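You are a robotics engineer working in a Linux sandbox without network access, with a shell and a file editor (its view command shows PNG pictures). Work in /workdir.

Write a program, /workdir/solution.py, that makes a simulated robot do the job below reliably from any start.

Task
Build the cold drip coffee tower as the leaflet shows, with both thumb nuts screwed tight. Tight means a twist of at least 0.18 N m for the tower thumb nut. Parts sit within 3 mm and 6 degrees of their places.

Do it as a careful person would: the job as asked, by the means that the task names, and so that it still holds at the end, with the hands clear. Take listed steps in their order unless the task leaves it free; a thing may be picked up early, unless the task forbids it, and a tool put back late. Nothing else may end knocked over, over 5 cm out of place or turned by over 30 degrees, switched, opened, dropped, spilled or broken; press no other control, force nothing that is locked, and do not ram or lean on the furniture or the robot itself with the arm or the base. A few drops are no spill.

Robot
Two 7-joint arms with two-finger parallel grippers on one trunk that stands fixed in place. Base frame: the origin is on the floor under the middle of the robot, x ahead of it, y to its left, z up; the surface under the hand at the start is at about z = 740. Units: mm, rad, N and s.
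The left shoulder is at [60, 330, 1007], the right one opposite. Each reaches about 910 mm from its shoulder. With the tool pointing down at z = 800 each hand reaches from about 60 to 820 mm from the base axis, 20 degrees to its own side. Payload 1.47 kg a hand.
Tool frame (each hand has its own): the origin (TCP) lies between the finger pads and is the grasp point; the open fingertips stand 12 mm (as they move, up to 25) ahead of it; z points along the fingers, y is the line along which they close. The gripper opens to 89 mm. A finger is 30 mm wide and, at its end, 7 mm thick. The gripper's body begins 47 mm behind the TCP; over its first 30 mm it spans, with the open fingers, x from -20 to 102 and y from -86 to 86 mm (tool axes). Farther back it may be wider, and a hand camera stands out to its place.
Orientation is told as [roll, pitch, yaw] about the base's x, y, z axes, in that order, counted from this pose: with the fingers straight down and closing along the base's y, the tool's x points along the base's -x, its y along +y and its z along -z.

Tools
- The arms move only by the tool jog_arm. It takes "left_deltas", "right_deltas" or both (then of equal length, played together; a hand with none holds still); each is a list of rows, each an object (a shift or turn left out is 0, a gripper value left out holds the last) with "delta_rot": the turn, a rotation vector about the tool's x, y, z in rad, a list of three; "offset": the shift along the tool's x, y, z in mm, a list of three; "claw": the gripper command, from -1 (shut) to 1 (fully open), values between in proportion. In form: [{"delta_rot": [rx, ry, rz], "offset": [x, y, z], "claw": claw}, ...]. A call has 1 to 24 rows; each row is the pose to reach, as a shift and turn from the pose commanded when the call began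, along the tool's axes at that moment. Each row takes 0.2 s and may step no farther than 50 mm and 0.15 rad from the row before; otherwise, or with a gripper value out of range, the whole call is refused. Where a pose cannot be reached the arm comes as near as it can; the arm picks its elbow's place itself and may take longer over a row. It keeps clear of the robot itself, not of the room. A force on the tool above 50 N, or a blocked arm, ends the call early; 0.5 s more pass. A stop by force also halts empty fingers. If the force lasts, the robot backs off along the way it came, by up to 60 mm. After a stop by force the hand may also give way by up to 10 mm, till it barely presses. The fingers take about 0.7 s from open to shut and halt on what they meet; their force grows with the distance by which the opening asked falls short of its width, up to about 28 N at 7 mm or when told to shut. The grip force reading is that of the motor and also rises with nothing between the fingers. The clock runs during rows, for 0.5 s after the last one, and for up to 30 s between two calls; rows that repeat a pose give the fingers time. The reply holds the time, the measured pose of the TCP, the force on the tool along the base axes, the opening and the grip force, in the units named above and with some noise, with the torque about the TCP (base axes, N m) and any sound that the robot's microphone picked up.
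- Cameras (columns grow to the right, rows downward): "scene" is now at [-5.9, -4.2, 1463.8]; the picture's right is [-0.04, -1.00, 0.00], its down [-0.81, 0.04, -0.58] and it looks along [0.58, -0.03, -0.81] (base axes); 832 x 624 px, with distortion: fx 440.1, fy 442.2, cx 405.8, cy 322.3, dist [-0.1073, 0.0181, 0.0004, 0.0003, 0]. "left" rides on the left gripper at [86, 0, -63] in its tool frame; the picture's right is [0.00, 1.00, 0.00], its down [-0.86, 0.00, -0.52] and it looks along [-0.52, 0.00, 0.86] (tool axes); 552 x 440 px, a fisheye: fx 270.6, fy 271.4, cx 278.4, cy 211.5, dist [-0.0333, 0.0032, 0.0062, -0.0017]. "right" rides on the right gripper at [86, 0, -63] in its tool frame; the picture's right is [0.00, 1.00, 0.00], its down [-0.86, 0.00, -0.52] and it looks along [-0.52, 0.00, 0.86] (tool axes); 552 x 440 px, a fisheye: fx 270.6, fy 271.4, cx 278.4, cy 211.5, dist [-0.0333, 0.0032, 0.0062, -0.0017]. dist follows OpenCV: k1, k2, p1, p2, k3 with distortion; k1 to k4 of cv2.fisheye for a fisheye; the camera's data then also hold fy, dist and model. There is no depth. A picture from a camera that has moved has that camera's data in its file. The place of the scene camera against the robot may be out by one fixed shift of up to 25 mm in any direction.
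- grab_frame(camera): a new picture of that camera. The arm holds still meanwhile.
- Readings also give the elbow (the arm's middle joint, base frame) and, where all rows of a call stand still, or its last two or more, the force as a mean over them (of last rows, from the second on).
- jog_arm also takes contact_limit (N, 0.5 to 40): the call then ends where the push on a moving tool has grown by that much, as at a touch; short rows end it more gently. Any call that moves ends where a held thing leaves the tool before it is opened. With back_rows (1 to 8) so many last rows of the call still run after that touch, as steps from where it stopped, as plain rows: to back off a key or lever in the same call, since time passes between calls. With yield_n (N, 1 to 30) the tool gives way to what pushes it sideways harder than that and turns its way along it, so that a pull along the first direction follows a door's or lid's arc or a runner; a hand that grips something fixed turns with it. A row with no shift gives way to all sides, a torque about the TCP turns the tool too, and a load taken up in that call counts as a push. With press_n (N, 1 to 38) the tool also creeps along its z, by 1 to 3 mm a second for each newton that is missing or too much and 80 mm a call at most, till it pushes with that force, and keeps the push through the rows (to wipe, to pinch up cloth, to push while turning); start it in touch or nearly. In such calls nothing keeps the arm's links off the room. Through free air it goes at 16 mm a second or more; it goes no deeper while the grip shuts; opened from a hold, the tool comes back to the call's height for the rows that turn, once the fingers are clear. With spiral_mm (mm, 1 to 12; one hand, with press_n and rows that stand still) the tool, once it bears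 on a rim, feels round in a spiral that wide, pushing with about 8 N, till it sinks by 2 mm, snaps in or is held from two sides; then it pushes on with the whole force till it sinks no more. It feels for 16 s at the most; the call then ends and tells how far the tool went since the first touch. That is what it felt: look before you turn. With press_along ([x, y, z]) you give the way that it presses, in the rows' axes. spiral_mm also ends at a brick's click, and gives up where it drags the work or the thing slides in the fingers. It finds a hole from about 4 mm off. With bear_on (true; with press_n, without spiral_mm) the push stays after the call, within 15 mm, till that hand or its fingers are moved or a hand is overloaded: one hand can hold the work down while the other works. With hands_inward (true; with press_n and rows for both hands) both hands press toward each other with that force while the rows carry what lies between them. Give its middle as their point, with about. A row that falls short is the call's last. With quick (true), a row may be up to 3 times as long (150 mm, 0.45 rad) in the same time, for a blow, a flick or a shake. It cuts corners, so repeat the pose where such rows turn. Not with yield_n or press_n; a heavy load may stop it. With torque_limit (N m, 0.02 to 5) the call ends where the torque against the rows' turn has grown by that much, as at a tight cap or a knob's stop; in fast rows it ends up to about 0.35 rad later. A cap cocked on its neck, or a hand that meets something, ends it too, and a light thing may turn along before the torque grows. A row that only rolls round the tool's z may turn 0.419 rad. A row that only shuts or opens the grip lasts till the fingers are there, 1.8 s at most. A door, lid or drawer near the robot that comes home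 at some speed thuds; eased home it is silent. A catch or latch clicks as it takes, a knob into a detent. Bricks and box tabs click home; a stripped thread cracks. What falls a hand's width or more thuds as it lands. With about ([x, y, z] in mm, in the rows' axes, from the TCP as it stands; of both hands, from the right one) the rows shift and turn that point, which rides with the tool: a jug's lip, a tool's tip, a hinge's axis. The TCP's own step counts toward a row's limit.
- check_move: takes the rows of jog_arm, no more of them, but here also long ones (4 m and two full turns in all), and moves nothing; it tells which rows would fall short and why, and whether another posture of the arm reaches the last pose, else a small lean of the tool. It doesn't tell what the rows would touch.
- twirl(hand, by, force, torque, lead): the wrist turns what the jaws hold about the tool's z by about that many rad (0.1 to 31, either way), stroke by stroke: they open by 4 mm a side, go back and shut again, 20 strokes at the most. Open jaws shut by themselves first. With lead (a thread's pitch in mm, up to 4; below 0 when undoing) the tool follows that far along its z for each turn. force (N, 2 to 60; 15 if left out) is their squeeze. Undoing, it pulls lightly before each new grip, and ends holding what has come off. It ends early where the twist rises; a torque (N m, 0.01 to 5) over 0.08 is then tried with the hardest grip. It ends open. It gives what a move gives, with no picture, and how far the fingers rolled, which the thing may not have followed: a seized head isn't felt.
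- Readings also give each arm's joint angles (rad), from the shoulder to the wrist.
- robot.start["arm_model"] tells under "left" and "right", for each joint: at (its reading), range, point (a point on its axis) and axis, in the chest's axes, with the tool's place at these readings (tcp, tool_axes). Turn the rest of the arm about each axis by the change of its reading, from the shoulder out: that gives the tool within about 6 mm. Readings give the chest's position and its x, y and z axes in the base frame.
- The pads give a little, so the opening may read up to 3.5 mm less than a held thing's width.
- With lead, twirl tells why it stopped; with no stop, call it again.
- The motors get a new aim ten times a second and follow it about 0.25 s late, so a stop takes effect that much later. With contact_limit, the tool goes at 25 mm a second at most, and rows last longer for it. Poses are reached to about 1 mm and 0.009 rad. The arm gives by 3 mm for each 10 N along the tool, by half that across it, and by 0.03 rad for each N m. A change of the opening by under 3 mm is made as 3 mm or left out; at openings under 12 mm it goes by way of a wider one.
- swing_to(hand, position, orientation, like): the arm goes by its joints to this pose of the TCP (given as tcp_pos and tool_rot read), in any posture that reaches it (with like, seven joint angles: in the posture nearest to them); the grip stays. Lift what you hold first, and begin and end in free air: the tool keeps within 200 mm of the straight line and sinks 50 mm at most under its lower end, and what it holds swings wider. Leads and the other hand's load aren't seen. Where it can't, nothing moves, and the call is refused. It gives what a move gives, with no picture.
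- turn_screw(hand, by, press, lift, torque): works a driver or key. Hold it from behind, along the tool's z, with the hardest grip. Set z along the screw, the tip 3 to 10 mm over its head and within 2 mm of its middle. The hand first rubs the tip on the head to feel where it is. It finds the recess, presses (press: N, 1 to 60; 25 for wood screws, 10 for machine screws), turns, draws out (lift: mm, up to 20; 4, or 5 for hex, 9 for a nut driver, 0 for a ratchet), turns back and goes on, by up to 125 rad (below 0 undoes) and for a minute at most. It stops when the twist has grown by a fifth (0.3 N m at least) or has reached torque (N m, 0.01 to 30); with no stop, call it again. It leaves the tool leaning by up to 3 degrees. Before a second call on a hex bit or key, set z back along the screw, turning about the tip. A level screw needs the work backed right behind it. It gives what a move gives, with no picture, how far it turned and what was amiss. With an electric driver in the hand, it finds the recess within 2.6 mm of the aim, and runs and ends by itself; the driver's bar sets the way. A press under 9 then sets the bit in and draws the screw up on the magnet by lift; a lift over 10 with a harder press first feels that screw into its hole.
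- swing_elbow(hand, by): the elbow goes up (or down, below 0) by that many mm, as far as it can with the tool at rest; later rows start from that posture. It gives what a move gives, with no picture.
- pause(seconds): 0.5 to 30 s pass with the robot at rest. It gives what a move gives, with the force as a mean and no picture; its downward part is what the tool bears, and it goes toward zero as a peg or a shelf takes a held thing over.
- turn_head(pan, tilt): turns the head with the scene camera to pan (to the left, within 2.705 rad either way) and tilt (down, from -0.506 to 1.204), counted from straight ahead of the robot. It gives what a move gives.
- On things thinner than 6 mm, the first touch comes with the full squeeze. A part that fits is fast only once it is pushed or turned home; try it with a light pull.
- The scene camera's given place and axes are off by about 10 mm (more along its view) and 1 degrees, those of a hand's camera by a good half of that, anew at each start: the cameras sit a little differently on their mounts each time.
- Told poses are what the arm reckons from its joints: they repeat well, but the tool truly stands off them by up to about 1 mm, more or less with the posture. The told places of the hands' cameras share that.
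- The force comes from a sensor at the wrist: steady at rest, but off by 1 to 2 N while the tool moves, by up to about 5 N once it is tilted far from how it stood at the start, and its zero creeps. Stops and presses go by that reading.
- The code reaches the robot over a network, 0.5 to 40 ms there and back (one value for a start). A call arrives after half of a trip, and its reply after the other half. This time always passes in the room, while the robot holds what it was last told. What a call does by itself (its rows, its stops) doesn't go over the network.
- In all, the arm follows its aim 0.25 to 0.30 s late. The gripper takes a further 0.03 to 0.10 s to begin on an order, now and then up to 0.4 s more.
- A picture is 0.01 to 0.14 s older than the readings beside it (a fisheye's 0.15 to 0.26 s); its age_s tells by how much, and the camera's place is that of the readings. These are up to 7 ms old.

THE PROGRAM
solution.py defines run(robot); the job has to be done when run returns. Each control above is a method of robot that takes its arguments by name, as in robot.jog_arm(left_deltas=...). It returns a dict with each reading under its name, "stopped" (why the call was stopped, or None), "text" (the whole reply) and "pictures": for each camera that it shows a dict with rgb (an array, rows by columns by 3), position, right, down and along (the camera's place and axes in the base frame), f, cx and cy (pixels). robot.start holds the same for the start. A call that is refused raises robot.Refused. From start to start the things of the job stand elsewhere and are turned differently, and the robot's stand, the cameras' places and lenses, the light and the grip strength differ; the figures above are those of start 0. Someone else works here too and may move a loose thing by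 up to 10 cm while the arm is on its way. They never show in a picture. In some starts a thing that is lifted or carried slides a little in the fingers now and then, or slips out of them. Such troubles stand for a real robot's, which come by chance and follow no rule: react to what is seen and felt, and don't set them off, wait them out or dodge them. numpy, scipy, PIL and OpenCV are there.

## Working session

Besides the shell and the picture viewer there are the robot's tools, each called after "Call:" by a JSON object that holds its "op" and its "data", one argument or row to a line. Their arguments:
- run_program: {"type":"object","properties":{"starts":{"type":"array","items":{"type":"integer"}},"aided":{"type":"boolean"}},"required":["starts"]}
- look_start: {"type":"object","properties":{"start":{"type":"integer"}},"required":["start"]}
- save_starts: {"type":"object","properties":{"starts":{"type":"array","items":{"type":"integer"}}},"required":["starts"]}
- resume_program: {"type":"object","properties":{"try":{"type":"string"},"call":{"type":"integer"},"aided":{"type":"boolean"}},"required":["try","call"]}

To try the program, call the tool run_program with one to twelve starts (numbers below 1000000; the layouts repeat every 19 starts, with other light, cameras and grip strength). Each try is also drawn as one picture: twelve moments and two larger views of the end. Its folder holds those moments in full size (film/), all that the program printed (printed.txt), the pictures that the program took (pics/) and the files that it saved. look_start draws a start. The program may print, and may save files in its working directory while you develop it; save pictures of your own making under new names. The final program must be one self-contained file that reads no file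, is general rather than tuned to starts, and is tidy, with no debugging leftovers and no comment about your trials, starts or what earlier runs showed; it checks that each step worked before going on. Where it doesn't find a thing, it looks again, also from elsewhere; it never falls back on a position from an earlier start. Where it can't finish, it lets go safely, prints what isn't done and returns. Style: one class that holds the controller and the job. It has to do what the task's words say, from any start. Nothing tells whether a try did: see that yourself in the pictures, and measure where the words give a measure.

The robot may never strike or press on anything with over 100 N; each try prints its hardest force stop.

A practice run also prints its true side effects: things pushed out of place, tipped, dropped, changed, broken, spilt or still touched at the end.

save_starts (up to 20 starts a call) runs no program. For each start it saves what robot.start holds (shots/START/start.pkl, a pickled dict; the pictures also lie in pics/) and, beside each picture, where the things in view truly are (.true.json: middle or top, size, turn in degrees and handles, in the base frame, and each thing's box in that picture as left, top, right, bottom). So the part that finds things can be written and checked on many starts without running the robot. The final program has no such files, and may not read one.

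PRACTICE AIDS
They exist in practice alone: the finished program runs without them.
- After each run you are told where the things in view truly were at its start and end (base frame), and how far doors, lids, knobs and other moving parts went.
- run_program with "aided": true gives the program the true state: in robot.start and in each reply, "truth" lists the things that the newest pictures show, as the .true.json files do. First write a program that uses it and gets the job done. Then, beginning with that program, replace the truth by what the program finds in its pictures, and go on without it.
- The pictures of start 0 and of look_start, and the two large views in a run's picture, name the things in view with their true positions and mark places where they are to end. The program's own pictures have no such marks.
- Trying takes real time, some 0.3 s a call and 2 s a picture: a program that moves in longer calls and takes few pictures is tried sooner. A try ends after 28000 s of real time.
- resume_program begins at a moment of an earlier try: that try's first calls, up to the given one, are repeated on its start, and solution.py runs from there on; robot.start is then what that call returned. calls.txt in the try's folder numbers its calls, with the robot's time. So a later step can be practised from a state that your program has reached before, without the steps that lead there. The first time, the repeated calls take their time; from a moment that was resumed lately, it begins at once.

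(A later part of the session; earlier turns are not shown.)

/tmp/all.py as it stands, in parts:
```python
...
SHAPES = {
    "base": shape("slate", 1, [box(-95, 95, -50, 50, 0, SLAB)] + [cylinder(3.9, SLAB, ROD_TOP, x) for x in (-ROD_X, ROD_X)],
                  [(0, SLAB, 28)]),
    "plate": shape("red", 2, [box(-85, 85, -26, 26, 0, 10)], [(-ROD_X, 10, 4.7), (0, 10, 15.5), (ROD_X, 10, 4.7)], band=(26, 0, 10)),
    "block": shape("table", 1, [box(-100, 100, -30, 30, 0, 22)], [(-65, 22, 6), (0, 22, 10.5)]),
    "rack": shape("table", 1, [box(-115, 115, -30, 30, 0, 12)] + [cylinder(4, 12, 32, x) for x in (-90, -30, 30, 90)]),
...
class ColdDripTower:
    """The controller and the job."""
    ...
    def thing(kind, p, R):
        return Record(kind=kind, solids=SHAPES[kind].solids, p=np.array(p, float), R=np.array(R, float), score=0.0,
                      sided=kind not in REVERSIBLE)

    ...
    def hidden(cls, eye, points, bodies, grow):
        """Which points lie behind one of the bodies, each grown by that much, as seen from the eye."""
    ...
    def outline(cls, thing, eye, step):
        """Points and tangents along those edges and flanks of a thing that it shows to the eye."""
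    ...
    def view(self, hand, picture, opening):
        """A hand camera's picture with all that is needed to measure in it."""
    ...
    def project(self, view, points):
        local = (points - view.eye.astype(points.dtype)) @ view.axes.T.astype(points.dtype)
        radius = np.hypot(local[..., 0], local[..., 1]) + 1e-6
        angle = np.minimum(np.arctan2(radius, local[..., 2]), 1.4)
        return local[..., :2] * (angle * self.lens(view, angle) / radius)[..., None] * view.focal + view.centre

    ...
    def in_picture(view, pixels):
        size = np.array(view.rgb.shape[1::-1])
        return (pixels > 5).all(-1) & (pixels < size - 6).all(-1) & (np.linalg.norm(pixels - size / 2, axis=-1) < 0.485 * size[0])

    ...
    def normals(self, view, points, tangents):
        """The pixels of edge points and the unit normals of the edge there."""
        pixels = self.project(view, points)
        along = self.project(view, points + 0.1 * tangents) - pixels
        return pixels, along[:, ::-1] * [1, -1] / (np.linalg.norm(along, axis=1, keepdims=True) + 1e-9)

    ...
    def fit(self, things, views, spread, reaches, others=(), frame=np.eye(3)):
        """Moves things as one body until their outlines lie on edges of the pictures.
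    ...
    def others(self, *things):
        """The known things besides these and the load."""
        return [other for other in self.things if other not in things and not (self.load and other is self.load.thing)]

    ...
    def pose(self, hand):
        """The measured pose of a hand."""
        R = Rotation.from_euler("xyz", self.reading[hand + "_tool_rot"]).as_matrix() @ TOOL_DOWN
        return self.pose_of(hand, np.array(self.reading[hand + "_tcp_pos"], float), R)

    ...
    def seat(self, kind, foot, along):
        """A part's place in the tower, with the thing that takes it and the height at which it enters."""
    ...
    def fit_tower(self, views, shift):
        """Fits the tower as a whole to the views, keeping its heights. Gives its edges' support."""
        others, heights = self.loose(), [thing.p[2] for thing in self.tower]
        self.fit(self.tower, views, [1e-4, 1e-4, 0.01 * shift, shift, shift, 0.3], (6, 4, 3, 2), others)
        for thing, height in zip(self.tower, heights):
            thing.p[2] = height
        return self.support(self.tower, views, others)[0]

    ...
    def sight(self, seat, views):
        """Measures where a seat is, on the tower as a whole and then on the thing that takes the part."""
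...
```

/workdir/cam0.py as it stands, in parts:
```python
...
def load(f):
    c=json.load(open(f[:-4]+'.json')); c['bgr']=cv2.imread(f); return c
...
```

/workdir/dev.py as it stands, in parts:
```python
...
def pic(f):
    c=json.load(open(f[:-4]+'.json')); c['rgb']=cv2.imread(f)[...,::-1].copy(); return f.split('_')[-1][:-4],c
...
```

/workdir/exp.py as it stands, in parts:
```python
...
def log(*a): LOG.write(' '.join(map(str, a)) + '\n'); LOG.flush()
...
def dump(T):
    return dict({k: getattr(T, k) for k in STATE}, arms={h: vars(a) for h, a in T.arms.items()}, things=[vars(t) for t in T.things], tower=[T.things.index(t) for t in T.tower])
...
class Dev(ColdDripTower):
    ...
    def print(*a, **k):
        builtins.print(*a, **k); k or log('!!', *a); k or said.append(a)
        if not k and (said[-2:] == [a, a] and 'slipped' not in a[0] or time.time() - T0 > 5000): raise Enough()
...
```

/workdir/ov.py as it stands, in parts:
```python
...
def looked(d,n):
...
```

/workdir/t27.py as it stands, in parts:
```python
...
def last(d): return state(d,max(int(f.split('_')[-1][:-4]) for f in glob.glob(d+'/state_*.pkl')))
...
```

```bash
cd /workdir; awk '/fingers missed/{p=1} p' runs/023_start37/log.txt | grep -E '^(==|pick|!!|found|  (confirm|load|sits|sink))|twirl' | sed -E 's/^found.*(nut\[[^]]*\]t[0-9.]*s[0-9.]*).*(nut\[[^]]*\]t[0-9.]*s[0-9.]*).*/found \1 \2/' | cut -c1-200 | head -52
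```

```text
!! Setback: the fingers missed the nut
== clear 408
== survey 411
  sits nut[640.9 -84.2 931. ]t0.2 s0.13 n221
found nut[853.5  88.5 740. ]t0.0s0.59 nut[551.2 -70.4 756.2]t169.0s0.70
== nut 192 -66.0 call 447 real 1242
pick right nut[551.2 -70.4 756.2]t169.0 tilt 0 grasp [ 0.   0.  34.6] open 44 pick [547.32 -69.98 776.38   2.4   -0.15  -0.12] place [640.23 -84.93 973.58   2.41  -0.     0.  ]
  confirm nut[552.4 -71.4 742.3]t7.4 s0.53 n48
  confirm nut[553.9 -71.8 742.4]t10.8 s0.57 n35
  load [-0.9  0.5 33.7] change [-1.3  0.5 -0.6]
  load [-1.   0.9 33.9] change [-0.1  0.3  0.2]
  sink to 933.0 -> [639.3 -84.8 939.7] True
   #467 twirl r t1030 [639.8, -84.3, 970.6] [0.0, 0.002, 1.007] F[0.1, -0.3, 0.3] w38.2   q[0.483, 0.574, -0.122, 1.243, 0.066, 1.33, 2.499]
   #468 twirl r t1090 [640.2, -84.7, 967.4] [0.013, -0.002, 0.651] F[0.0, -0.4, 0.5] w38.2   q[0.59, 0.592, -0.291, 1.244, 0.18, 1.333, 2.794]
   #469 twirl r t1124 [640.1, -84.6, 967.0] [0.002, -0.01, -3.044] F[0.1, -0.2, 0.3] w38.2  the twist at the wrist rose to the torque asked for q[0.323, 0.586, 0.113, 1.23, -0.063, 1.339, 0.337]
   #470 twirl r t1137 [640.2, -84.4, 967.1] [0.011, -0.011, 2.828] F[-0.1, -0.3, 0.4] w39.2  the twist at the wrist rose to the torque asked for q[0.37, 0.588, 0.045, 1.225, -0.026, 1.342, 0.73]
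  sits nut[639.5 -85.4 932.3]t0.7 s0.65 n48
== nut 192 66.0 call 474 real 1864
pick left nut[853.5  88.5 740. ]t0.0 tilt -35 grasp [-15.2   0.   33. ] open 44 pick [847.13  89.72 775.69   2.95  -0.61  -0.  ] place [494.61  -3.6  775.69   3.73  -0.61   0.  ]
  confirm nut[852.7  89.7 740.1]t0.0 s0.73 n46
  confirm nut[852.7  89.7 740. ]t0.0 s0.73 n46
  load [-15.6  -0.1  32.3] change [-0.1 -0.1 -0.1]
  sink to 747.0 -> [500.5  -0.4 747. ] False
  sink to 734.0 -> [500.6  -0.9 740. ] True
  confirm nut[500.6  -1.4 739.8]t0.0 s0.52 n46
  confirm nut[500.6  -1.2 740. ]t0.0 s0.50 n46
pick left nut[500.6  -1.4 740. ]t0.0 tilt 0 grasp [ 0.   0.  27.8] open 44 pick [500.56  -1.39 767.78   2.36  -0.     0.  ] place [632.07  47.05 966.78   2.41  -0.    -0.  ]
  confirm nut[501.4  -1.4 739.9]t0.0 s0.64 n48
  confirm nut[501.5  -1.4 740. ]t0.0 s0.63 n48
  load [-0.3 -0.1 28.2] change [-0.3 -0.1  0.4]
  load [-0.2 -0.3 28.5] change [ 0.1 -0.2  0.3]
  sink to 933.0 -> [632.2  47.5 938.7] True
   #515 twirl l t1279 [631.6, 47.7, 960.6] [0.004, 0.012, -0.375] F[0.2, 0.1, -0.2] w39.2   q[0.049, 0.716, 0.674, 1.173, -0.429, 1.4, -2.841]
   #516 twirl l t1348 [631.3, 48.3, 957.3] [0.009, -0.012, 0.841] F[0.1, 0.1, 0.1] w38.2   q[0.194, 0.649, 0.419, 1.208, -0.269, 1.344, -1.702]
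   #517 twirl l t1381 [631.2, 48.6, 957.7] [-0.005, -0.005, 2.571] F[0.3, 0.0, 0.2] w38.2  the twist at the wrist rose to the torque asked for q[0.374, 0.614, 0.133, 1.216, -0.086, 1.321, -0.066]
   #518 twirl l t1392 [631.2, 48.8, 957.7] [0.0, -0.005, 2.557] F[0.2, 0.1, 0.0] w38.2  the twist at the wrist rose to the torque asked for q[0.368, 0.614, 0.136, 1.215, -0.082, 1.321, -0.084]
  sits nut[632.7  48.2 931.7]t0.6 s0.58 n43
== nozzle 174 0 call 522 real 2531
pick right nozzle[503.3 161.3 740. ]t0.0 tilt 0 grasp [ 0.   0.  44.9] open 56 pick [503.33 161.27 784.91   3.34  -0.     0.  ] place [636.84 -18.17 958.91   3.4    0.     0.  ]
  confirm nozzle[501.4 160.1 740.1]t0.0 s0.63 n66
  confirm nozzle[501.3 160.1 740. ]t0.0 s0.64 n66
  load [-0.1  0.4 44. ] change [-0.7  0.4 -0.7]
  load [ 0.3  0.7 43.7] change [ 0.4  0.3 -0.3]
  sink to 909.2 -> [633.9 -19.6 915.1] True
  sits nozzle[634.4 -19.6 914.6]t0.3 s0.62 n66
== flask 195 0 call 542 real 2576
pick right flask[ 661.8 -220.1  740. ]t0.0 tilt 0 grasp [ 0.   0.  64.5] open 72 pick [ 661.82 -220.09  804.45    3.14   -0.     -0.  ] place [634.63 -19.98 999.45   3.2    0.     0.  ]
  confirm flask[ 661.  -220.   740.2]t0.0 s0.61 n123
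  confirm flask[ 660.9 -220.   740.1]t0.0 s0.61 n123
  load [-0.6  0.7 64.2] change [-0.5  0.7 -0.2]
  load [-0.9  0.3 63.9] change [-0.3 -0.4 -0.3]
  sink to 933.7 -> [633.8 -19.4 935.4] False
```

```bash
cd /workdir; for d in runs/023_*; do echo -n "${d: -2} "; grep twirl $d/log.txt | python -c "
import sys,re
print(' '.join(re.search(r'\[\S+ \S+ (\S+)\]',l)[1][1:]+('T' if 'torque asked' in l or 'rose to the torque' in l else '?' if re.search(r'w\d+\.\d+ +[a-z]{3}',l) else '') for l in sys.stdin))"; done; grep twirl runs/023_start20/log.txt | cut -c1-200 | head -6; grep -h -i 'twirl' runs/023_start20/calls.txt | head -3 | cut -c1-400
```

```text
19 63.3 61.7 61.5T 61.4T 63.2 60.0 59.8T 59.8T
20 64.0 61.3 60.0T 59.9T 62.0 60.0 58.1T 58.2T
25 63.2 60.0 59.7T 59.6T 66.1 62.9 62.2T 61.9T
28 63.2 60.4 60.3T 60.5T 62.6 59.9 58.7T 58.6T
30 62.3 59.3 57.7T 57.7T 63.0 60.2 59.3T 59.3T
31 62.3 59.0 57.8T 57.8T 62.5 59.3 58.5T 58.4T
32 61.0 57.7 57.5T 57.3T 62.2 59.3 58.2T 58.1T
33 63.7 60.4 59.3T 59.3T 62.9 60.8 60.1T 60.1T
34 64.4 61.7 61.5T 61.5T 63.4 61.1 60.9T 60.9T
35 64.5 61.6 61.1T 61.0T 63.9 61.7 61.5T 61.4T
36 62.7 59.7 59.2T 59.1T 62.0 58.5 57.7T 57.7T
37 70.6 67.4 67.0T 67.1T 60.6 57.3 57.7T 57.7T
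   #335 twirl r t695 [609.6, -216.3, 964.0] [-0.012, -0.005, 0.585] F[-0.3, -0.9, -0.6] w38.0   q[0.342, 0.305, -0.157, 1.667, 0.042, 1.164, 2.735]
   #336 twirl r t754 [609.5, -216.6, 961.3] [-0.005, 0.007, 0.578] F[-0.6, -1.1, -0.6] w38.0   q[0.389, 0.321, -0.213, 1.653, 0.063, 1.18, 2.726]
   #337 twirl r t798 [609.2, -216.8, 960.0] [0.002, 0.0, 2.764] F[-0.6, -1.1, -0.5] w38.0  the twist at the wrist rose to the torque asked for q[0.175, 0.312, 0.035, 1.662, -0.014, 1.169, 0.59]
   #338 twirl r t809 [609.1, -216.7, 959.9] [0.002, 0.0, 2.719] F[-0.5, -0.8, -0.8] w38.4  the twist at the wrist rose to the torque asked for q[0.18, 0.311, 0.03, 1.662, -0.012, 1.169, 0.634]
   #382 twirl r t940 [609.6, -84.6, 962.0] [-0.005, 0.017, 0.777] F[-0.7, -1.1, -0.9] w38.0   q[0.56, 0.476, -0.18, 1.419, 0.075, 1.265, 2.74]
   #383 twirl r t987 [610.9, -84.1, 960.0] [0.019, 0.003, 2.194] F[-0.7, -0.8, -1.0] w38.0   q[0.436, 0.482, -0.017, 1.41, 0.0, 1.267, 1.368]
335 694.8 s twirl
336 754.1 s twirl
337 797.5 s twirl
```

```bash
cd /workdir; export OMP_NUM_THREADS=1; cat > t37.py <<'EOF'
from ov import *
import re
vec=lambda l:np.array(re.search(r'\[(.*?)\]',l)[1].split(),float)
def variant(grow):
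    def seen_edges(self, view, things, others, step):
        points, tangents = map(np.vstack, zip(*[self.outline(thing, view.eye, step) for thing in things]))
        keep = self.in_picture(view, self.project(view, points))
        keep[keep] = ~self.hidden(view.eye, points[keep], [view.fingers], 1.0)
        keep[keep] = ~self.hidden(view.eye, points[keep], view.carried, grow)
        keep[keep] = ~self.hidden(view.eye, points[keep], list(others) + (things if len(things) > 1 else []), -0.3)
        return (points[keep], *self.normals(view, points[keep], tangents[keep]))
    return seen_edges
rows=[]
for d in sorted(glob.glob('runs/023_*'))[int(sys.argv[1])::2]:
    B=[]
    for l in open(d+'/log.txt'):
        if l.startswith('== ') and l.split()[1] in SHAPES: step=l.split()[1:4]
        if l.startswith('pick'): B.append([step,l])
        elif l.startswith('== ') and B: B.append([step,'x'])
        elif B: B[-1].append(l)
    for step,*b in B:
        S=[l for l in b if l.startswith('  sits')]
        if not S or not b[0].startswith('pick') or float(S[0].split()[-2][1:])<.4: continue
        k=[i for i,l in enumerate(b) if l.startswith('  sink')][0]; P=[int(l.split('no.')[1]) for l in b[:k] if ' pic ' in l][1:]
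        g=[i for i,l in enumerate(b) if l.startswith('  gauge')][0]; first=len([l for l in b[:g] if ' pic ' in l])-1
        goal=(vec([l for l in b if l.startswith('  sink')][-1])+vec(S[0]))[:2]/2; V=[]
        for i,n in enumerate(P):
            T,v,part=looked(d,P[i+1] if first-1<=i<len(P)-1 and 0 else n); v.carried=[part]; V.append(v)
        out=[]
        for grow in (-.3,.7,1.5,2.5):
            ColdDripTower.seen_edges=variant(grow); T,_,_=looked(d,P[0]); seat=T.seat(step[0],int(step[1]),float(step[2])); prior=np.linalg.norm(seat.p[:2]-goal)
            try:
                for i in range(first,len(P)+1): T.sight(seat,V[:i])
                out.append(np.linalg.norm(seat.p[:2]-goal))
            except Trouble: out.append(9)
        rows.append((d[-2:],step[0],step[1],prior,*out))
pickle.dump(rows,open(f'/tmp/r{sys.argv[1]}.pkl','wb'))
EOF
python t37.py 0 & python t37.py 1; wait; python - <<'EOF'
import pickle,numpy as np,collections
np.set_printoptions(precision=2,suppress=True)
R=pickle.load(open('/tmp/r0.pkl','rb'))+pickle.load(open('/tmp/r1.pkl','rb')); by=collections.defaultdict(list)
for r in R: by[r[1],r[2]].append(r[3:])
for k,v in by.items(): print(k,len(v),np.mean(v,0),np.max(v,0))
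print(np.mean([r[3:] for r in R],0))
EOF
```

```text
('beaker', '16') 11 [1.14 0.54 0.54 0.55 0.55] [2.84 1.32 1.32 1.32 1.32]
('funnel', '65') 12 [1.18 0.76 0.76 0.76 0.76] [2.25 1.17 1.14 1.11 1.11]
('post', '22') 24 [0.9 0.6 0.6 0.6 0.6] [2.54 1.7  1.7  1.7  1.7 ]
('plate', '97') 12 [1.27 0.69 0.63 0.66 0.64] [2.49 1.55 1.23 1.32 1.33]
('cup', '99') 12 [1.02 0.44 0.47 0.47 0.47] [3.11 1.61 1.84 1.85 1.8 ]
('basket', '114') 12 [1.34 0.72 0.7  0.7  0.68] [2.87 1.12 1.13 1.13 1.1 ]
('spreader', '145') 12 [1.32 0.52 0.52 0.52 0.53] [2.9  2.06 2.05 2.06 2.08]
('post', '107') 23 [1.14 0.51 0.51 0.51 0.51] [2.66 1.02 1.02 1.03 1.04]
('plate', '182') 12 [1.06 0.77 0.75 0.75 0.83] [3.05 3.13 2.37 1.99 2.23]
('nut', '192') 24 [1.05 0.51 0.51 0.51 0.51] [3.39 1.34 1.34 1.34 1.34]
('nozzle', '174') 12 [1.67 0.73 0.73 0.72 0.74] [3.04 2.66 2.65 2.56 2.67]
('flask', '195') 12 [1.42 0.42 0.44 0.46 0.47] [3.23 0.92 0.87 0.85 0.88]
('lid', '251') 12 [1.15 0.51 0.51 0.51 0.52] [3.52 1.28 1.31 1.31 1.31]
[1.17 0.58 0.58 0.58 0.59]
```

```bash
cd /workdir; ls runs/023_start28 | grep -vE '^(look|state)_' ; ls runs/023_start28/film | head -20; ls runs/023_start28/pics | tail -4; python - <<'EOF'
import json,glob
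for f in glob.glob('/workdir/runs/023_start28/*.json')+glob.glob('/workdir/runs/023_start28/film/*.json')[:1]:
    print(f,open(f).read()[:600])
print(open(glob.glob('/workdir/shots/0/pics/*scene*.true.json')[0]).read()[:1500])
EOF
```

```text
calls.txt
clutter.pkl
film
film.png
log.txt
pics
printed.txt
solution.py
00_0s.png
01_37s.png
02_60s.png
03_123s.png
04_176s.png
05_244s.png
06_343s.png
07_427s.png
08_593s.png
09_887s.png
10_1040s.png
11_1190s.png
506_right.json
506_right.png
511_right.json
511_right.png
{"time_s": 0.0, "things": [{"name": "drip tower base", "centre": [509.0, -47.0, 842.0], "size": [190.0, 100.0, 204.0], "yaw": -96.0, "tilt": 0, "foot_top_z": [740.0, 944.0], "box": [356, 250, 458, 351]}, {"name": "coffee beaker", "centre": [523.0, 457.0, 767.0], "size": [54.0, 54.0, 55.0], "yaw": 58.0, "tilt": 0, "foot_top_z": [740.0, 795.0], "box": [130, 302, 169, 341]}, {"name": "beaker funnel", "centre": [371.0, 109.0, 747.0], "size": [54.0, 54.0, 15.0], "yaw": 177.0, "tilt": 0, "foot_top_z": [740.0, 755.0], "box": [308, 377, 339, 407]}, {"name": "amber filter cup", "centre": [351.0, -115.0, 761.0], "size": [48.0, 48.0, 42.0], "yaw": -4.0, "tilt": 0, "foot_top_z": [740.0, 782.0], "box": [437, 376, 468, 410]}, {"name": "mesh basket", "centre": [400.0, -218.0, 758.0], "size": [48.0, 48.0, 37.0], "yaw": 19.0, "tilt": 0, "foot_top_z": [740.0, 777.0], "box": [493, 351, 521, 383]}, {"name": "spreader lid", "centre": [419.0, -505.0, 748.0], "size": [48.0, 48.0, 16.0], "yaw": 18.0, "tilt": 0, "foot_top_z": [740.0, 756.0], "box": [635, 343, 661, 367]}, {"name": "brass drip nozzle", "centre": [564.0, -383.0, 756.0], "size": [38.0, 38.0, 33.0], "yaw": -107.0, "tilt": 0, "foot_top_z": [740.0, 773.0], "box": [560, 283, 581, 303]}, {"name": "blue water flask", "centre": [398.0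, -326.0, 771.0], "size": [54.0, 54.0, 62.0], "yaw": 105.0, "tilt": 0, "foot_top_z": [740.0, 802.0], "box": [548, 340, 587, 380]}, {"name": "wooden flask lid", "centre": [482.0, -361.0, 775.0], "size": [54.0, 54.0,
```

```bash
cd /workdir; cat > end023.txt <<'EOF'
19 base 509,-48 beaker 508,-48 funnel 509,-48 cup 508,-47 basket 508,-47 spreader 507,-47 nozzle 509,-48 flask 510,-48 lid 510,-48 p1 508,-47 p2 509,-47
20 base 610,-150 beaker 610,-150 funnel 611,-150 cup 611,-149 basket 612,-149 spreader 612,-150 nozzle 611,-150 flask 612,-150 lid 612,-150 p1 610,-149 p2 611,-150
25 base 579,-116 beaker 579,-116 funnel 579,-116 cup 580,-115 basket 581,-114 nozzle 578,-115 flask 579,-115 lid 579,-115 p1 580,-115 p2 578,-116
28 base 439,-157 beaker 440,-158 funnel 440,-158 cup 441,-157 basket 441,-157 spreader 442,-156 nozzle 439,-158 flask 439,-158 lid 439,-158 p1 440,-157 p2 439,-158
30 base 482,121 beaker 483,121 funnel 483,121 nozzle 483,121 flask 483,121 lid 484,121 p1 483,122 p2 483,122
31 base 622,53 beaker 623,53 funnel 624,53 cup 622,52 basket 623,52 spreader 623,51 nozzle 623,54 flask 623,54 lid 623,54 p1 622,53 p2 623,54
32 base 531,26 beaker 532,26 funnel 533,26 cup 532,27 basket 531,28 spreader 532,28 nozzle 531,25 flask 531,25 lid 531,25 p1 532,27 p2 531,26
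33 base 452,74 beaker 453,74 funnel 453,74 cup 453,75 basket 453,75 spreader 454,76 nozzle 452,74 flask 452,74 lid 453,73 p1 453,74 p2 452,75
34 base 575,73 beaker 576,73 funnel 576,72 cup 577,72 spreader 578,72 nozzle 577,72 flask 577,72 lid 576,73 p1 576,73 p2 576,73
35 base 564,62 beaker 565,63 funnel 565,63 cup 563,63 spreader 563,63 nozzle 563,63 flask 563,63 lid 563,64 p1 564,63 p2 564,63
36 base 447,2 beaker 446,1 funnel 445,1 cup 446,2 basket 447,2 spreader 447,1 nozzle 447,1 flask 447,0 lid 448,0 p1 446,2 p2 447,1
37 base 635,-18 beaker 635,-18 funnel 634,-18 cup 635,-17 basket 634,-18 spreader 634,-18 nozzle 635,-18 flask 635,-18 lid 635,-18 p1 635,-17 p2 634,-17
EOF
cat > t38.py <<'EOF'
import re,sys,numpy as np,collections
np.set_printoptions(precision=2,suppress=True,linewidth=200)
run=sys.argv[1]
H=dict(beaker='base',funnel='beaker',p1='base',cup='p1',basket='cup',spreader='basket',p2='base',nozzle='p2',flask='nozzle',lid='flask')
vec=lambda l:np.array(re.search(r'\[(.*?)\]',l)[1].split(),float)
by=collections.defaultdict(list)
for line in open(f'end{run}.txt'):
    w=line.split(); E={k:np.array(v.split(','),float) for k,v in zip(w[1::2],w[2::2])}; last={}
    for l in open(f'runs/{run}_start{w[0]}/log.txt'):
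        if l.startswith('== ') and l.split()[1] in list(H)+['plate','post','nut']: k=l.split()[1]; k={'plate97':'p1','plate182':'p2'}.get(k+l.split()[2],k); cur=last[k]={}
        if l.startswith('pick'): cur['yaw']=float(re.search(r'place \[(.*)\]',l)[1].split()[3]); cur['hand']=l.split()[1]
        if l.startswith('  seat'): cur['seat']=vec(l)[:2]
        if l.startswith('  fit_tower') and last: cur['base']=vec(l)[:2]
        if l.startswith('  sink'): cur['sink']=vec(l)[:2]
        if l.startswith('  sits'): cur.setdefault('sits',vec(l)[:2]) if 'sink' in cur else 0
    for k,h in H.items():
        if k in E and h in E:
            c=last[k]; a=c['yaw']; R=np.array([[np.cos(a),np.sin(a)],[-np.sin(a),np.cos(a)]]); d=E[k]-E[h]
            by[k].append(np.r_[R@d,d,R@(c['sink']-c['seat']),R@(c['sits']-c['sink']),np.linalg.norm(E[k]-E['base']),R@(c['seat']-c['base']),R@(E[h]-E['base'])])
print('true offset from holder (tool frame) | base frame | sink-seat | sits-sink | dist from axis | seen holder offset | true holder offset')
for k,v in by.items(): v=np.array(v); print(k.ljust(9),len(v),v.mean(0),'sd',v.std(0)[:2],'max',v[:,8].max().round(1))
v=np.vstack([by[k] for k in ('funnel','cup','basket','spreader','nozzle','flask','lid')]); print(v.mean(0),v.std(0)); print('corr seen/true holder offset',np.corrcoef(v[:,9],v[:,11])[0,1],np.corrcoef(v[:,10],v[:,12])[0,1])
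print('corr true vs sits-seat',[np.corrcoef(v[:,i],v[:,4+i]+v[:,6+i])[0,1] for i in (0,1)],'vs sink-seat',[np.corrcoef(v[:,i],v[:,4+i])[0,1] for i in (0,1)])
EOF
python t38.py 023
```

```text
true offset from holder (tool frame) | base frame | sink-seat | sits-sink | dist from axis | seen holder offset | true holder offset
beaker    12 [-0.37 -0.16  0.42 -0.08  0.25 -0.21 -0.22  0.08  0.85  0.11  0.02  0.    0.  ] sd [0.43 0.81] max 1.4
funnel    12 [ 0.01  0.16  0.17 -0.08 -0.27 -0.03 -0.1  -0.16  1.21  0.06  0.02 -0.26  0.  ] sd [0.49 0.56] max 2.2
p1        12 [-0.45 -0.39  0.33  0.58 -0.2  -0.06 -0.11 -0.    1.05  0.04 -0.02  0.    0.  ] sd [0.69 0.64] max 1.4
cup       11 [-0.16 -0.03  0.18 -0.09  0.02  0.09  0.07 -0.13  1.43 -0.15 -0.14 -0.17 -0.19] sd [0.7  0.34] max 2.2
basket    9 [-0.19 -0.07  0.22  0.11 -0.78 -0.09  0.3  -0.    1.59 -0.42 -0.12 -0.31 -0.35] sd [0.7  0.68] max 2.8
spreader  8 [-0.48  0.25  0.25 -0.12 -0.27 -0.08  0.42 -0.01  2.09 -0.68 -0.47 -0.27 -0.3 ] sd [0.71 0.58] max 3.2
p2        12 [-0.54 -0.18  0.17  0.33  0.17  0.32  0.    0.02  1.02 -0.06 -0.18  0.    0.  ] sd [0.65 0.65] max 1.4
nozzle    12 [ 0.    0.05  0.08 -0.42  0.4   0.12 -0.41 -0.23  0.96 -0.17  0.32 -0.08 -0.09] sd [0.67 0.61] max 2.2
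flask     12 [-0.27  0.1   0.25 -0.08  0.02  0.02  0.16  0.04  1.17  0.12 -0.02 -0.54 -0.21] sd [0.38 0.32] max 2.2
lid       12 [-0.19  0.03  0.17  0.08 -0.11  0.16  0.11 -0.1   1.36  0.17  0.12 -0.14 -0.04] sd [0.58 0.45] max 2.2
[-0.17  0.07  0.18 -0.09 -0.11  0.04  0.05 -0.09  1.36 -0.11 -0.01 -0.25 -0.15] [0.62 0.52 0.6  0.54 0.72 0.48 0.6  0.35 0.72 0.67 0.65 0.89 0.79]
corr seen/true holder offset 0.368068248021415 0.527533433974142
corr true vs sits-seat [np.float64(-0.008011865098593455), np.float64(0.050700065793898116)] vs sink-seat [np.float64(-0.02632971635319406), np.float64(0.10598057285548432)]
```

```bash
cd /workdir; export OMP_NUM_THREADS=1; cat > t39.py <<'EOF'
from ov import *
import re
vec=lambda l:np.array(re.search(r'\[(.*?)\]',l)[1].split(),float)
rows=[]
for line in open('end023.txt'):
    w=line.split(); E={k:np.array(v.split(','),float) for k,v in zip(w[1::2],w[2::2])}; d=f'runs/023_start{w[0]}'; B=[]
    for l in open(d+'/log.txt'):
        if l.startswith('== ') and l.split()[1] in SHAPES: step=l.split()[1:4]
        if l.startswith('pick'): B.append([step,l])
        elif l.startswith('== ') and B: B.append([step,'x'])
        elif B: B[-1].append(l)
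    for step,*b in B:
        S=[l for l in b if l.startswith('  sits')]
        if step[0] not in E or not S or not b[0].startswith('pick') or float(S[0].split()[-2][1:])<.4: continue
        k=[i for i,l in enumerate(b) if l.startswith('  sink')][0]; P=[int(l.split('no.')[1]) for l in b[:k] if ' pic ' in l][1:]; A=[int(l.split('no.')[1]) for l in b[k:] if ' pic ' in l][-1]
        sink=vec([l for l in b if l.startswith('  sink')][-1])[:2]; V=[]
        for n in P:
            T,v,part=looked(d,n); v.carried=[part]; V.append(v)
        a=T.pose(0)[3]; R=np.array([[np.cos(a),np.sin(a)],[-np.sin(a),np.cos(a)]]); true=E[step[0]]-E['base']; out=[]
        def base_fit(T,V,which):
            group=[T.tower[0]]+[t for t in T.tower[1:] if t.kind in which]; z=T.tower[0].p[2]
            T.fit(group,V,[1e-4,1e-4,0.01,1.5,1.5,.3],(3,2,1.5),T.others(*group)); return T.tower[0].p[:2]
        for which in (None,(),('plate',),('plate','post','nut')):
            T,_,_=looked(d,P[-1]); T.fit_tower(V,3.)
            out.append(R@(sink-(T.tower[0].p[:2] if which is None else base_fit(T,V,which))-true))
        f=sorted(glob.glob(f'{d}/pics/*.png'))[2+A]; T,_,_=looked(d,P[-1]); T.things.remove(T.load.thing); T.load=None; v=T.view(*pic(f),pickle.load(open(f'{d}/look_{A}.pkl','rb'))['opening'])
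        part=T.thing(step[0],np.r_[vec(S[0])[:2],740+int(step[1])],np.eye(3)); T.fit([part],[v],[1e-4,1e-4,1e-4,1.5,1.5,.3],(3,2,1.5),T.tower); T.things.append(part)
        out.append(R@(part.p[:2]-base_fit(T,[v],())-true))
        rows.append((step[0],R@true,np.array(out)))
for k in ('beaker','funnel','cup','basket','spreader','nozzle','flask','lid',None):
    r=[x for x in rows if k in (None,x[0])]; o=np.array([x[2] for x in r]); print(str(k).ljust(9),len(r),'true rms',np.sqrt(np.mean([x[1]**2 for x in r],0)),'| err mean',*o.mean(0),'| rms',np.sqrt((o**2).mean((0,2))))
EOF
python t39.py
```

```text
beaker    11 true rms [0.51 0.8 ] | err mean [0.65 0.09] [0.66 0.1 ] [0.66 0.1 ] [0.66 0.1 ] [0.31 0.11] | rms [0.86 0.86 0.86 0.86 0.86]
funnel    12 true rms [0.98 0.98] | err mean [ 0.04 -0.18] [ 0.05 -0.17] [ 0.05 -0.17] [ 0.05 -0.17] [ 0.08 -0.22] | rms [0.99 1.   1.   1.   1.12]
cup       11 true rms [1.23 0.81] | err mean [0.21 0.16] [0.09 0.15] [0.19 0.16] [0.19 0.16] [-0.13 -0.11] | rms [1.01 1.02 1.02 1.02 1.03]
basket    9 true rms [1.35 1.13] | err mean [-0.7   0.21] [-0.76  0.21] [-0.71  0.23] [-0.71  0.23] [-0.45 -0.03] | rms [1.06 1.09 1.06 1.06 0.94]
spreader  10 true rms [2.08 0.88] | err mean [-0.04 -0.42] [-0.07 -0.5 ] [-0.02 -0.47] [-0.02 -0.47] [-0.37 -0.5 ] | rms [1.61 1.63 1.62 1.62 1.58]
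nozzle    12 true rms [0.83 0.81] | err mean [0.32 0.47] [0.55 0.5 ] [0.4  0.42] [0.38 0.46] [0.08 0.11] | rms [1.49 1.58 1.6  1.55 0.75]
flask     12 true rms [1.07 0.83] | err mean [0.96 0.11] [1.22 0.08] [1.   0.14] [1.01 0.09] [ 1.01 -0.12] | rms [1.11 1.36 1.21 1.2  1.13]
lid       12 true rms [1.04 1.08] | err mean [0.41 0.29] [0.77 0.23] [0.43 0.3 ] [0.46 0.25] [0.33 0.2 ] | rms [0.66 0.88 0.74 0.68 0.76]
None      89 true rms [1.19 0.92] | err mean [0.26 0.1 ] [0.36 0.08] [0.28 0.09] [0.29 0.09] [ 0.14 -0.06] | rms [1.13 1.21 1.17 1.16 1.04]
```

View /workdir/start0/pics/000_scene.png

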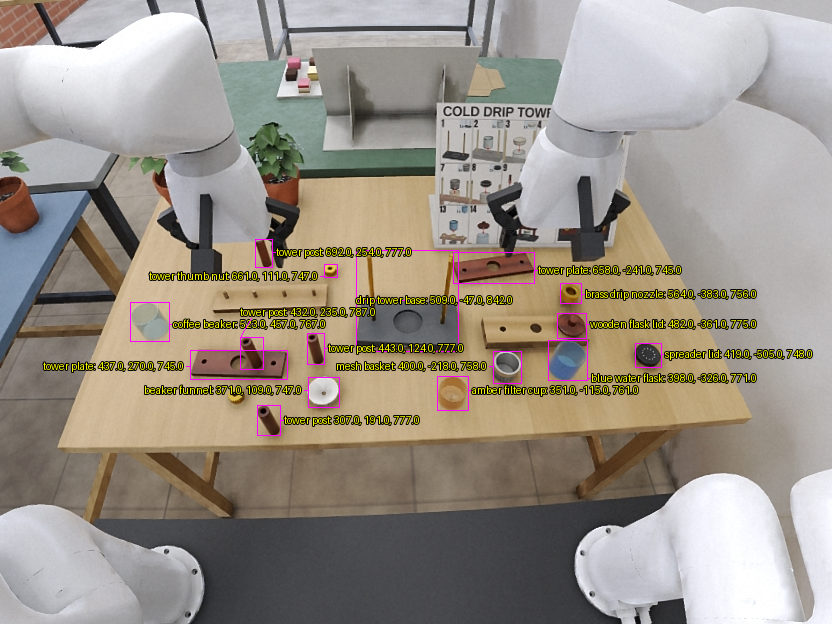

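```bash
cd /workdir; for s in 28 34 25 33; do echo "== $s"; awk '/^== (plate 97|cup|basket|spreader)/{p=1} /^== post 107/{p=0} p' runs/023_start$s/log.txt | grep -E '^(pick|  (load|fit_tower|seat|sink|sits))' | sed -E 's/^pick (\w+) (\w+).*place/\1 \2/; s/t0.0//; s/ change.*//' | tr -s ' ' | awk '/^(left|right)/{printf "\n"} {printf "%s |",$0}' | cut -c1-420; echo; done
```

```text
== 28

right plate [ 452.83 -150.68 862.01 3.73 0. 0. ] | load [-13.9 1.4 25. ] | fit_tower base[ 440.9 -158.4 740. ] s0.47 n681 | seat [ 440.9 -158.5 837. ] yaw 0.583 | load [-13.5 1.3 24.9] | fit_tower base[ 441. -158.4 740. ] s0.48 n863 | seat [ 441. -158.3 837. ] yaw 0.583 | sink to 929.9 -> [ 440.8 -158.1 930.1] False | sink to 909.1 -> [ 441.1 -158.3 908.8] False | sink to 844.0 -> [ 441.5 -158.3 844.4] False | sink t
right cup [ 440.99 -158.33 884.45 3.33 -0. 0. ] | load [ 0.1 0.9 44.5] | fit_tower base[ 441.8 -158.3 740. ] s0.62 n413 | seat [ 442.2 -158.1 839. ] yaw 0.581 | load [ 0.2 0.9 44.3] | fit_tower base[ 440.8 -158.8 740. ] s0.55 n707 | seat [ 441.5 -158.3 839. ] yaw 0.581 | sink to 833.0 -> [ 441.3 -158.6 839.7] True | sits cup[ 441.2 -158.4 838.8]t0.6 s0.64 n90 |
right basket [ 441.53 -158.33 906.65 2.94 -0. 0. ] | load [-0.2 0.5 52. ] | fit_tower base[ 440.8 -159. 740. ] s0.61 n472 | seat [ 442. -158.6 854. ] yaw 0.581 | load [-0.3 0.5 51.6] | fit_tower base[ 440.6 -158.9 740. ] s0.60 n929 | seat [ 441.7 -158.5 854. ] yaw 0.581 | sink to 866.8 -> [ 441.8 -158.9 866.9] False | sink to 848.0 -> [ 442.4 -158.8 855.2] True | sits basket[ 442.3 -158.5 854.5]t0.6 s0.75 n89 |
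right spreader [ 441.75 -158.51 916.65 3.53 -0. 0. ] | load [-1. 0.7 32.1] | fit_tower base[ 441.2 -157.5 740. ] s0.56 n506 | seat [ 442.5 -157.8 885. ] yaw 0.578 | load [-0.8 1. 32.3] | fit_tower base[ 441.2 -158.1 740. ] s0.42 n946 | seat [ 442.4 -158. 885. ] yaw 0.578 | sink to 879.0 -> [ 442.6 -157.6 884.7] True | sits spreader[ 442.8 -158.3 883.7]t0.2 s0.63 n57 |

== 34

left plate [591.93 69.53 862.01 2.91 -0. 0. ] | load [-15.9 -0.4 25.3] | fit_tower base[577.3 72.7 740. ] s0.61 n627 | seat [577.1 72.8 837. ] yaw -0.226 | load [-16.1 -0.3 25.3] | fit_tower base[577.2 72.7 740. ] s0.61 n787 | seat [577. 72.8 837. ] yaw -0.227 | sink to 930.3 -> [577.8 73.3 931.4] False | sink to 910.4 -> [577.5 73.5 930.6] True | sink to 913.9 -> [577.5 72.9 913.7] False | sink to 844.0 -> [577.6 72
left cup [576.97 72.78 884.45 2.52 -0. -0. ] | load [-0.7 -0.3 46.2] | fit_tower base[577.6 73.5 740. ] s0.61 n313 | seat [578. 73.3 839. ] yaw -0.228 | load [-0.9 -0.3 46. ] | fit_tower base[577.4 73.3 740. ] s0.45 n594 | seat [577.6 73. 839. ] yaw -0.226 | sink to 833.2 -> [577.7 72.4 838.9] True | sits cup[577.6 72.5 838.3]t0.2 s0.77 n87 |
left basket [577.63 73.05 906.65 2.52 -0. -0. ] | load [-0.5 -0.7 53.6] | fit_tower base[577. 73.2 740. ] s0.56 n439 | seat [578.1 72.7 854. ] yaw -0.227 | load [-0.5 -0.4 53.3] | fit_tower base[577. 72.8 740. ] s0.57 n830 | seat [578.1 72.3 854. ] yaw -0.228 | sink to 867.1 -> [578. 72.2 867.2] False | sink to 848.0 -> [578. 71.8 854.2] True | sits basket[578.3 71.6 854.1]t0.5 s0.72 n89 |
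right spreader [578.12 72.27 916.65 2.91 -0. 0. ] | load [-1.5 0.6 31.7] | fit_tower base[578.9 72.7 740. ] s0.39 n381 | seat [580.4 71.7 885. ] yaw -0.222 | load [-1.7 0.8 31.7] | fit_tower base[578.8 72.6 740. ] s0.43 n743 | seat [581.2 71.2 885. ] yaw -0.224 | sink to 879.0 -> [581.4 71.4 891.4] True | sink to 879.0 -> [581.6 71.5 891.4] True | sink to 879.0 -> [582.5 71.5 891.3] True | sink to 879.0 -> [581.8 72.

== 25

right plate [ 594.14 -116.83 862.01 3.13 -0. -0. ] | load [-14.5 0.8 23.5] | fit_tower base[ 579.5 -116.2 740. ] s0.52 n340 | seat [ 579.7 -116. 837. ] yaw -0.016 | load [-14.6 0.6 23.3] | fit_tower base[ 579.6 -116.2 740. ] s0.55 n410 | seat [ 579.7 -116.2 837. ] yaw -0.013 | sink to 930.4 -> [ 579.2 -116.4 932.4] False | sink to 911.4 -> [ 579. -116.6 909.6] False | sink to 844.0 -> [ 579.2 -116.6 843.5] False | si
right cup [ 578.84 -117.75 884.45 3.72 -0. 0. ] | load [ 0.4 0.5 44.4] | fit_tower base[ 578.1 -117.3 740. ] s0.61 n280 | seat [ 579. -117.3 839. ] yaw -0.018 | load [ 0.4 0.6 44.2] | fit_tower base[ 578.2 -117.5 740. ] s0.56 n541 | seat [ 579.2 -117.7 839. ] yaw -0.018 | sink to 833.0 -> [ 578.9 -117.7 840.2] True | sits cup[ 578.8 -117.5 839.7]t0.6 s0.56 n103 |
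right basket [ 579.22 -117.66 906.65 3.12 -0. -0. ] | load [-0.1 0.4 51.7] | fit_tower base[ 578.5 -117.3 740. ] s0.60 n321 | seat [ 579.3 -116.7 854. ] yaw -0.016 | load [ 0.1 0.6 51. ] | fit_tower base[ 578.5 -117.4 740. ] s0.64 n646 | seat [ 579.2 -116.7 854. ] yaw -0.016 | sink to 866.8 -> [ 579.4 -117.3 867.6] False | sink to 848.0 -> [ 579.8 -116.8 855.8] True | sink to 848.0 -> [ 580.1 -117.2 855.8] True | sin
right spreader [ 579.2 -116.71 916.65 3.13 -0. -0. ] | load [-0.6 0.5 31.6] | fit_tower base[ 578.4 -116.9 740. ] s0.56 n359 | seat [ 579.4 -115.9 885. ] yaw -0.023 | load [-0.6 0.6 31.3] | fit_tower base[ 578.3 -117.2 740. ] s0.55 n695 | seat [ 579.3 -116.1 885. ] yaw -0.020 | sink to 879.0 -> [ 579.5 -115.7 885.4] True | sits spreader[ 579.7 -115.9 884.7]t0.1 s0.66 n57 |

== 33

left plate [451.44 59.28 862.01 1.49 -0. -0. ] | load [-14.2 -0.3 25.4] | fit_tower base[451.9 73.5 740. ] s0.54 n435 | seat [452.1 73.6 837. ] yaw 1.489 | load [-14.2 -0.2 24.9] | fit_tower base[452.1 73.6 740. ] s0.54 n559 | seat [452.3 73.6 837. ] yaw 1.487 | sink to 931.1 -> [452.2 73.8 930. ] False | sink to 909.0 -> [452.3 73.9 909.4] False | sink to 844.0 -> [452.4 74. 844.3] False | sink to 831.0 -> [453.1 74
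left cup [452.27 73.64 884.45 1.88 -0. 0. ] | load [ 0.2 -0.6 46. ] | fit_tower base[453. 73.9 740. ] s0.65 n315 | seat [453.1 73.9 839. ] yaw 1.487 | load [ 0.1 -0.5 45.4] | fit_tower base[453.1 74.1 740. ] s0.62 n598 | seat [453.3 74. 839. ] yaw 1.487 | sink to 833.0 -> [453.2 73.8 839.1] True | sits cup[452.5 73.7 838.8]t0.3 s0.59 n103 |
left basket [453.27 74.04 906.65 1.88 -0. 0. ] | load [-0.6 -0.5 53.1] | fit_tower base[452.9 74.7 740. ] s0.60 n461 | seat [452.9 74.2 854. ] yaw 1.486 | load [-0.2 -0.6 52.8] | fit_tower base[453.2 74.1 740. ] s0.57 n826 | seat [453. 73.8 854. ] yaw 1.487 | sink to 867.4 -> [453.9 73.2 877.8] True | sink to 856.8 -> [454.2 73.7 876.9] True | sink to 859.6 -> [453.7 73.8 860.1] False | sink to 848.0 -> [454.2 73.3 8
right spreader [452.95 73.8 916.65 4.04 0. 0. ] | load [-0.7 0.1 31.7] | fit_tower base[451.5 73.2 740. ] s0.56 n473 | seat [452.1 73. 885. ] yaw 1.484 | load [-0.6 0.3 31.6] | fit_tower base[451.3 73.4 740. ] s0.60 n855 | seat [452.2 73. 885. ] yaw 1.483 | sink to 879.0 -> [452.7 73.1 885. ] True | sits spreader[452. 73.1 884. ]t0.2 s0.67 n58 |
```

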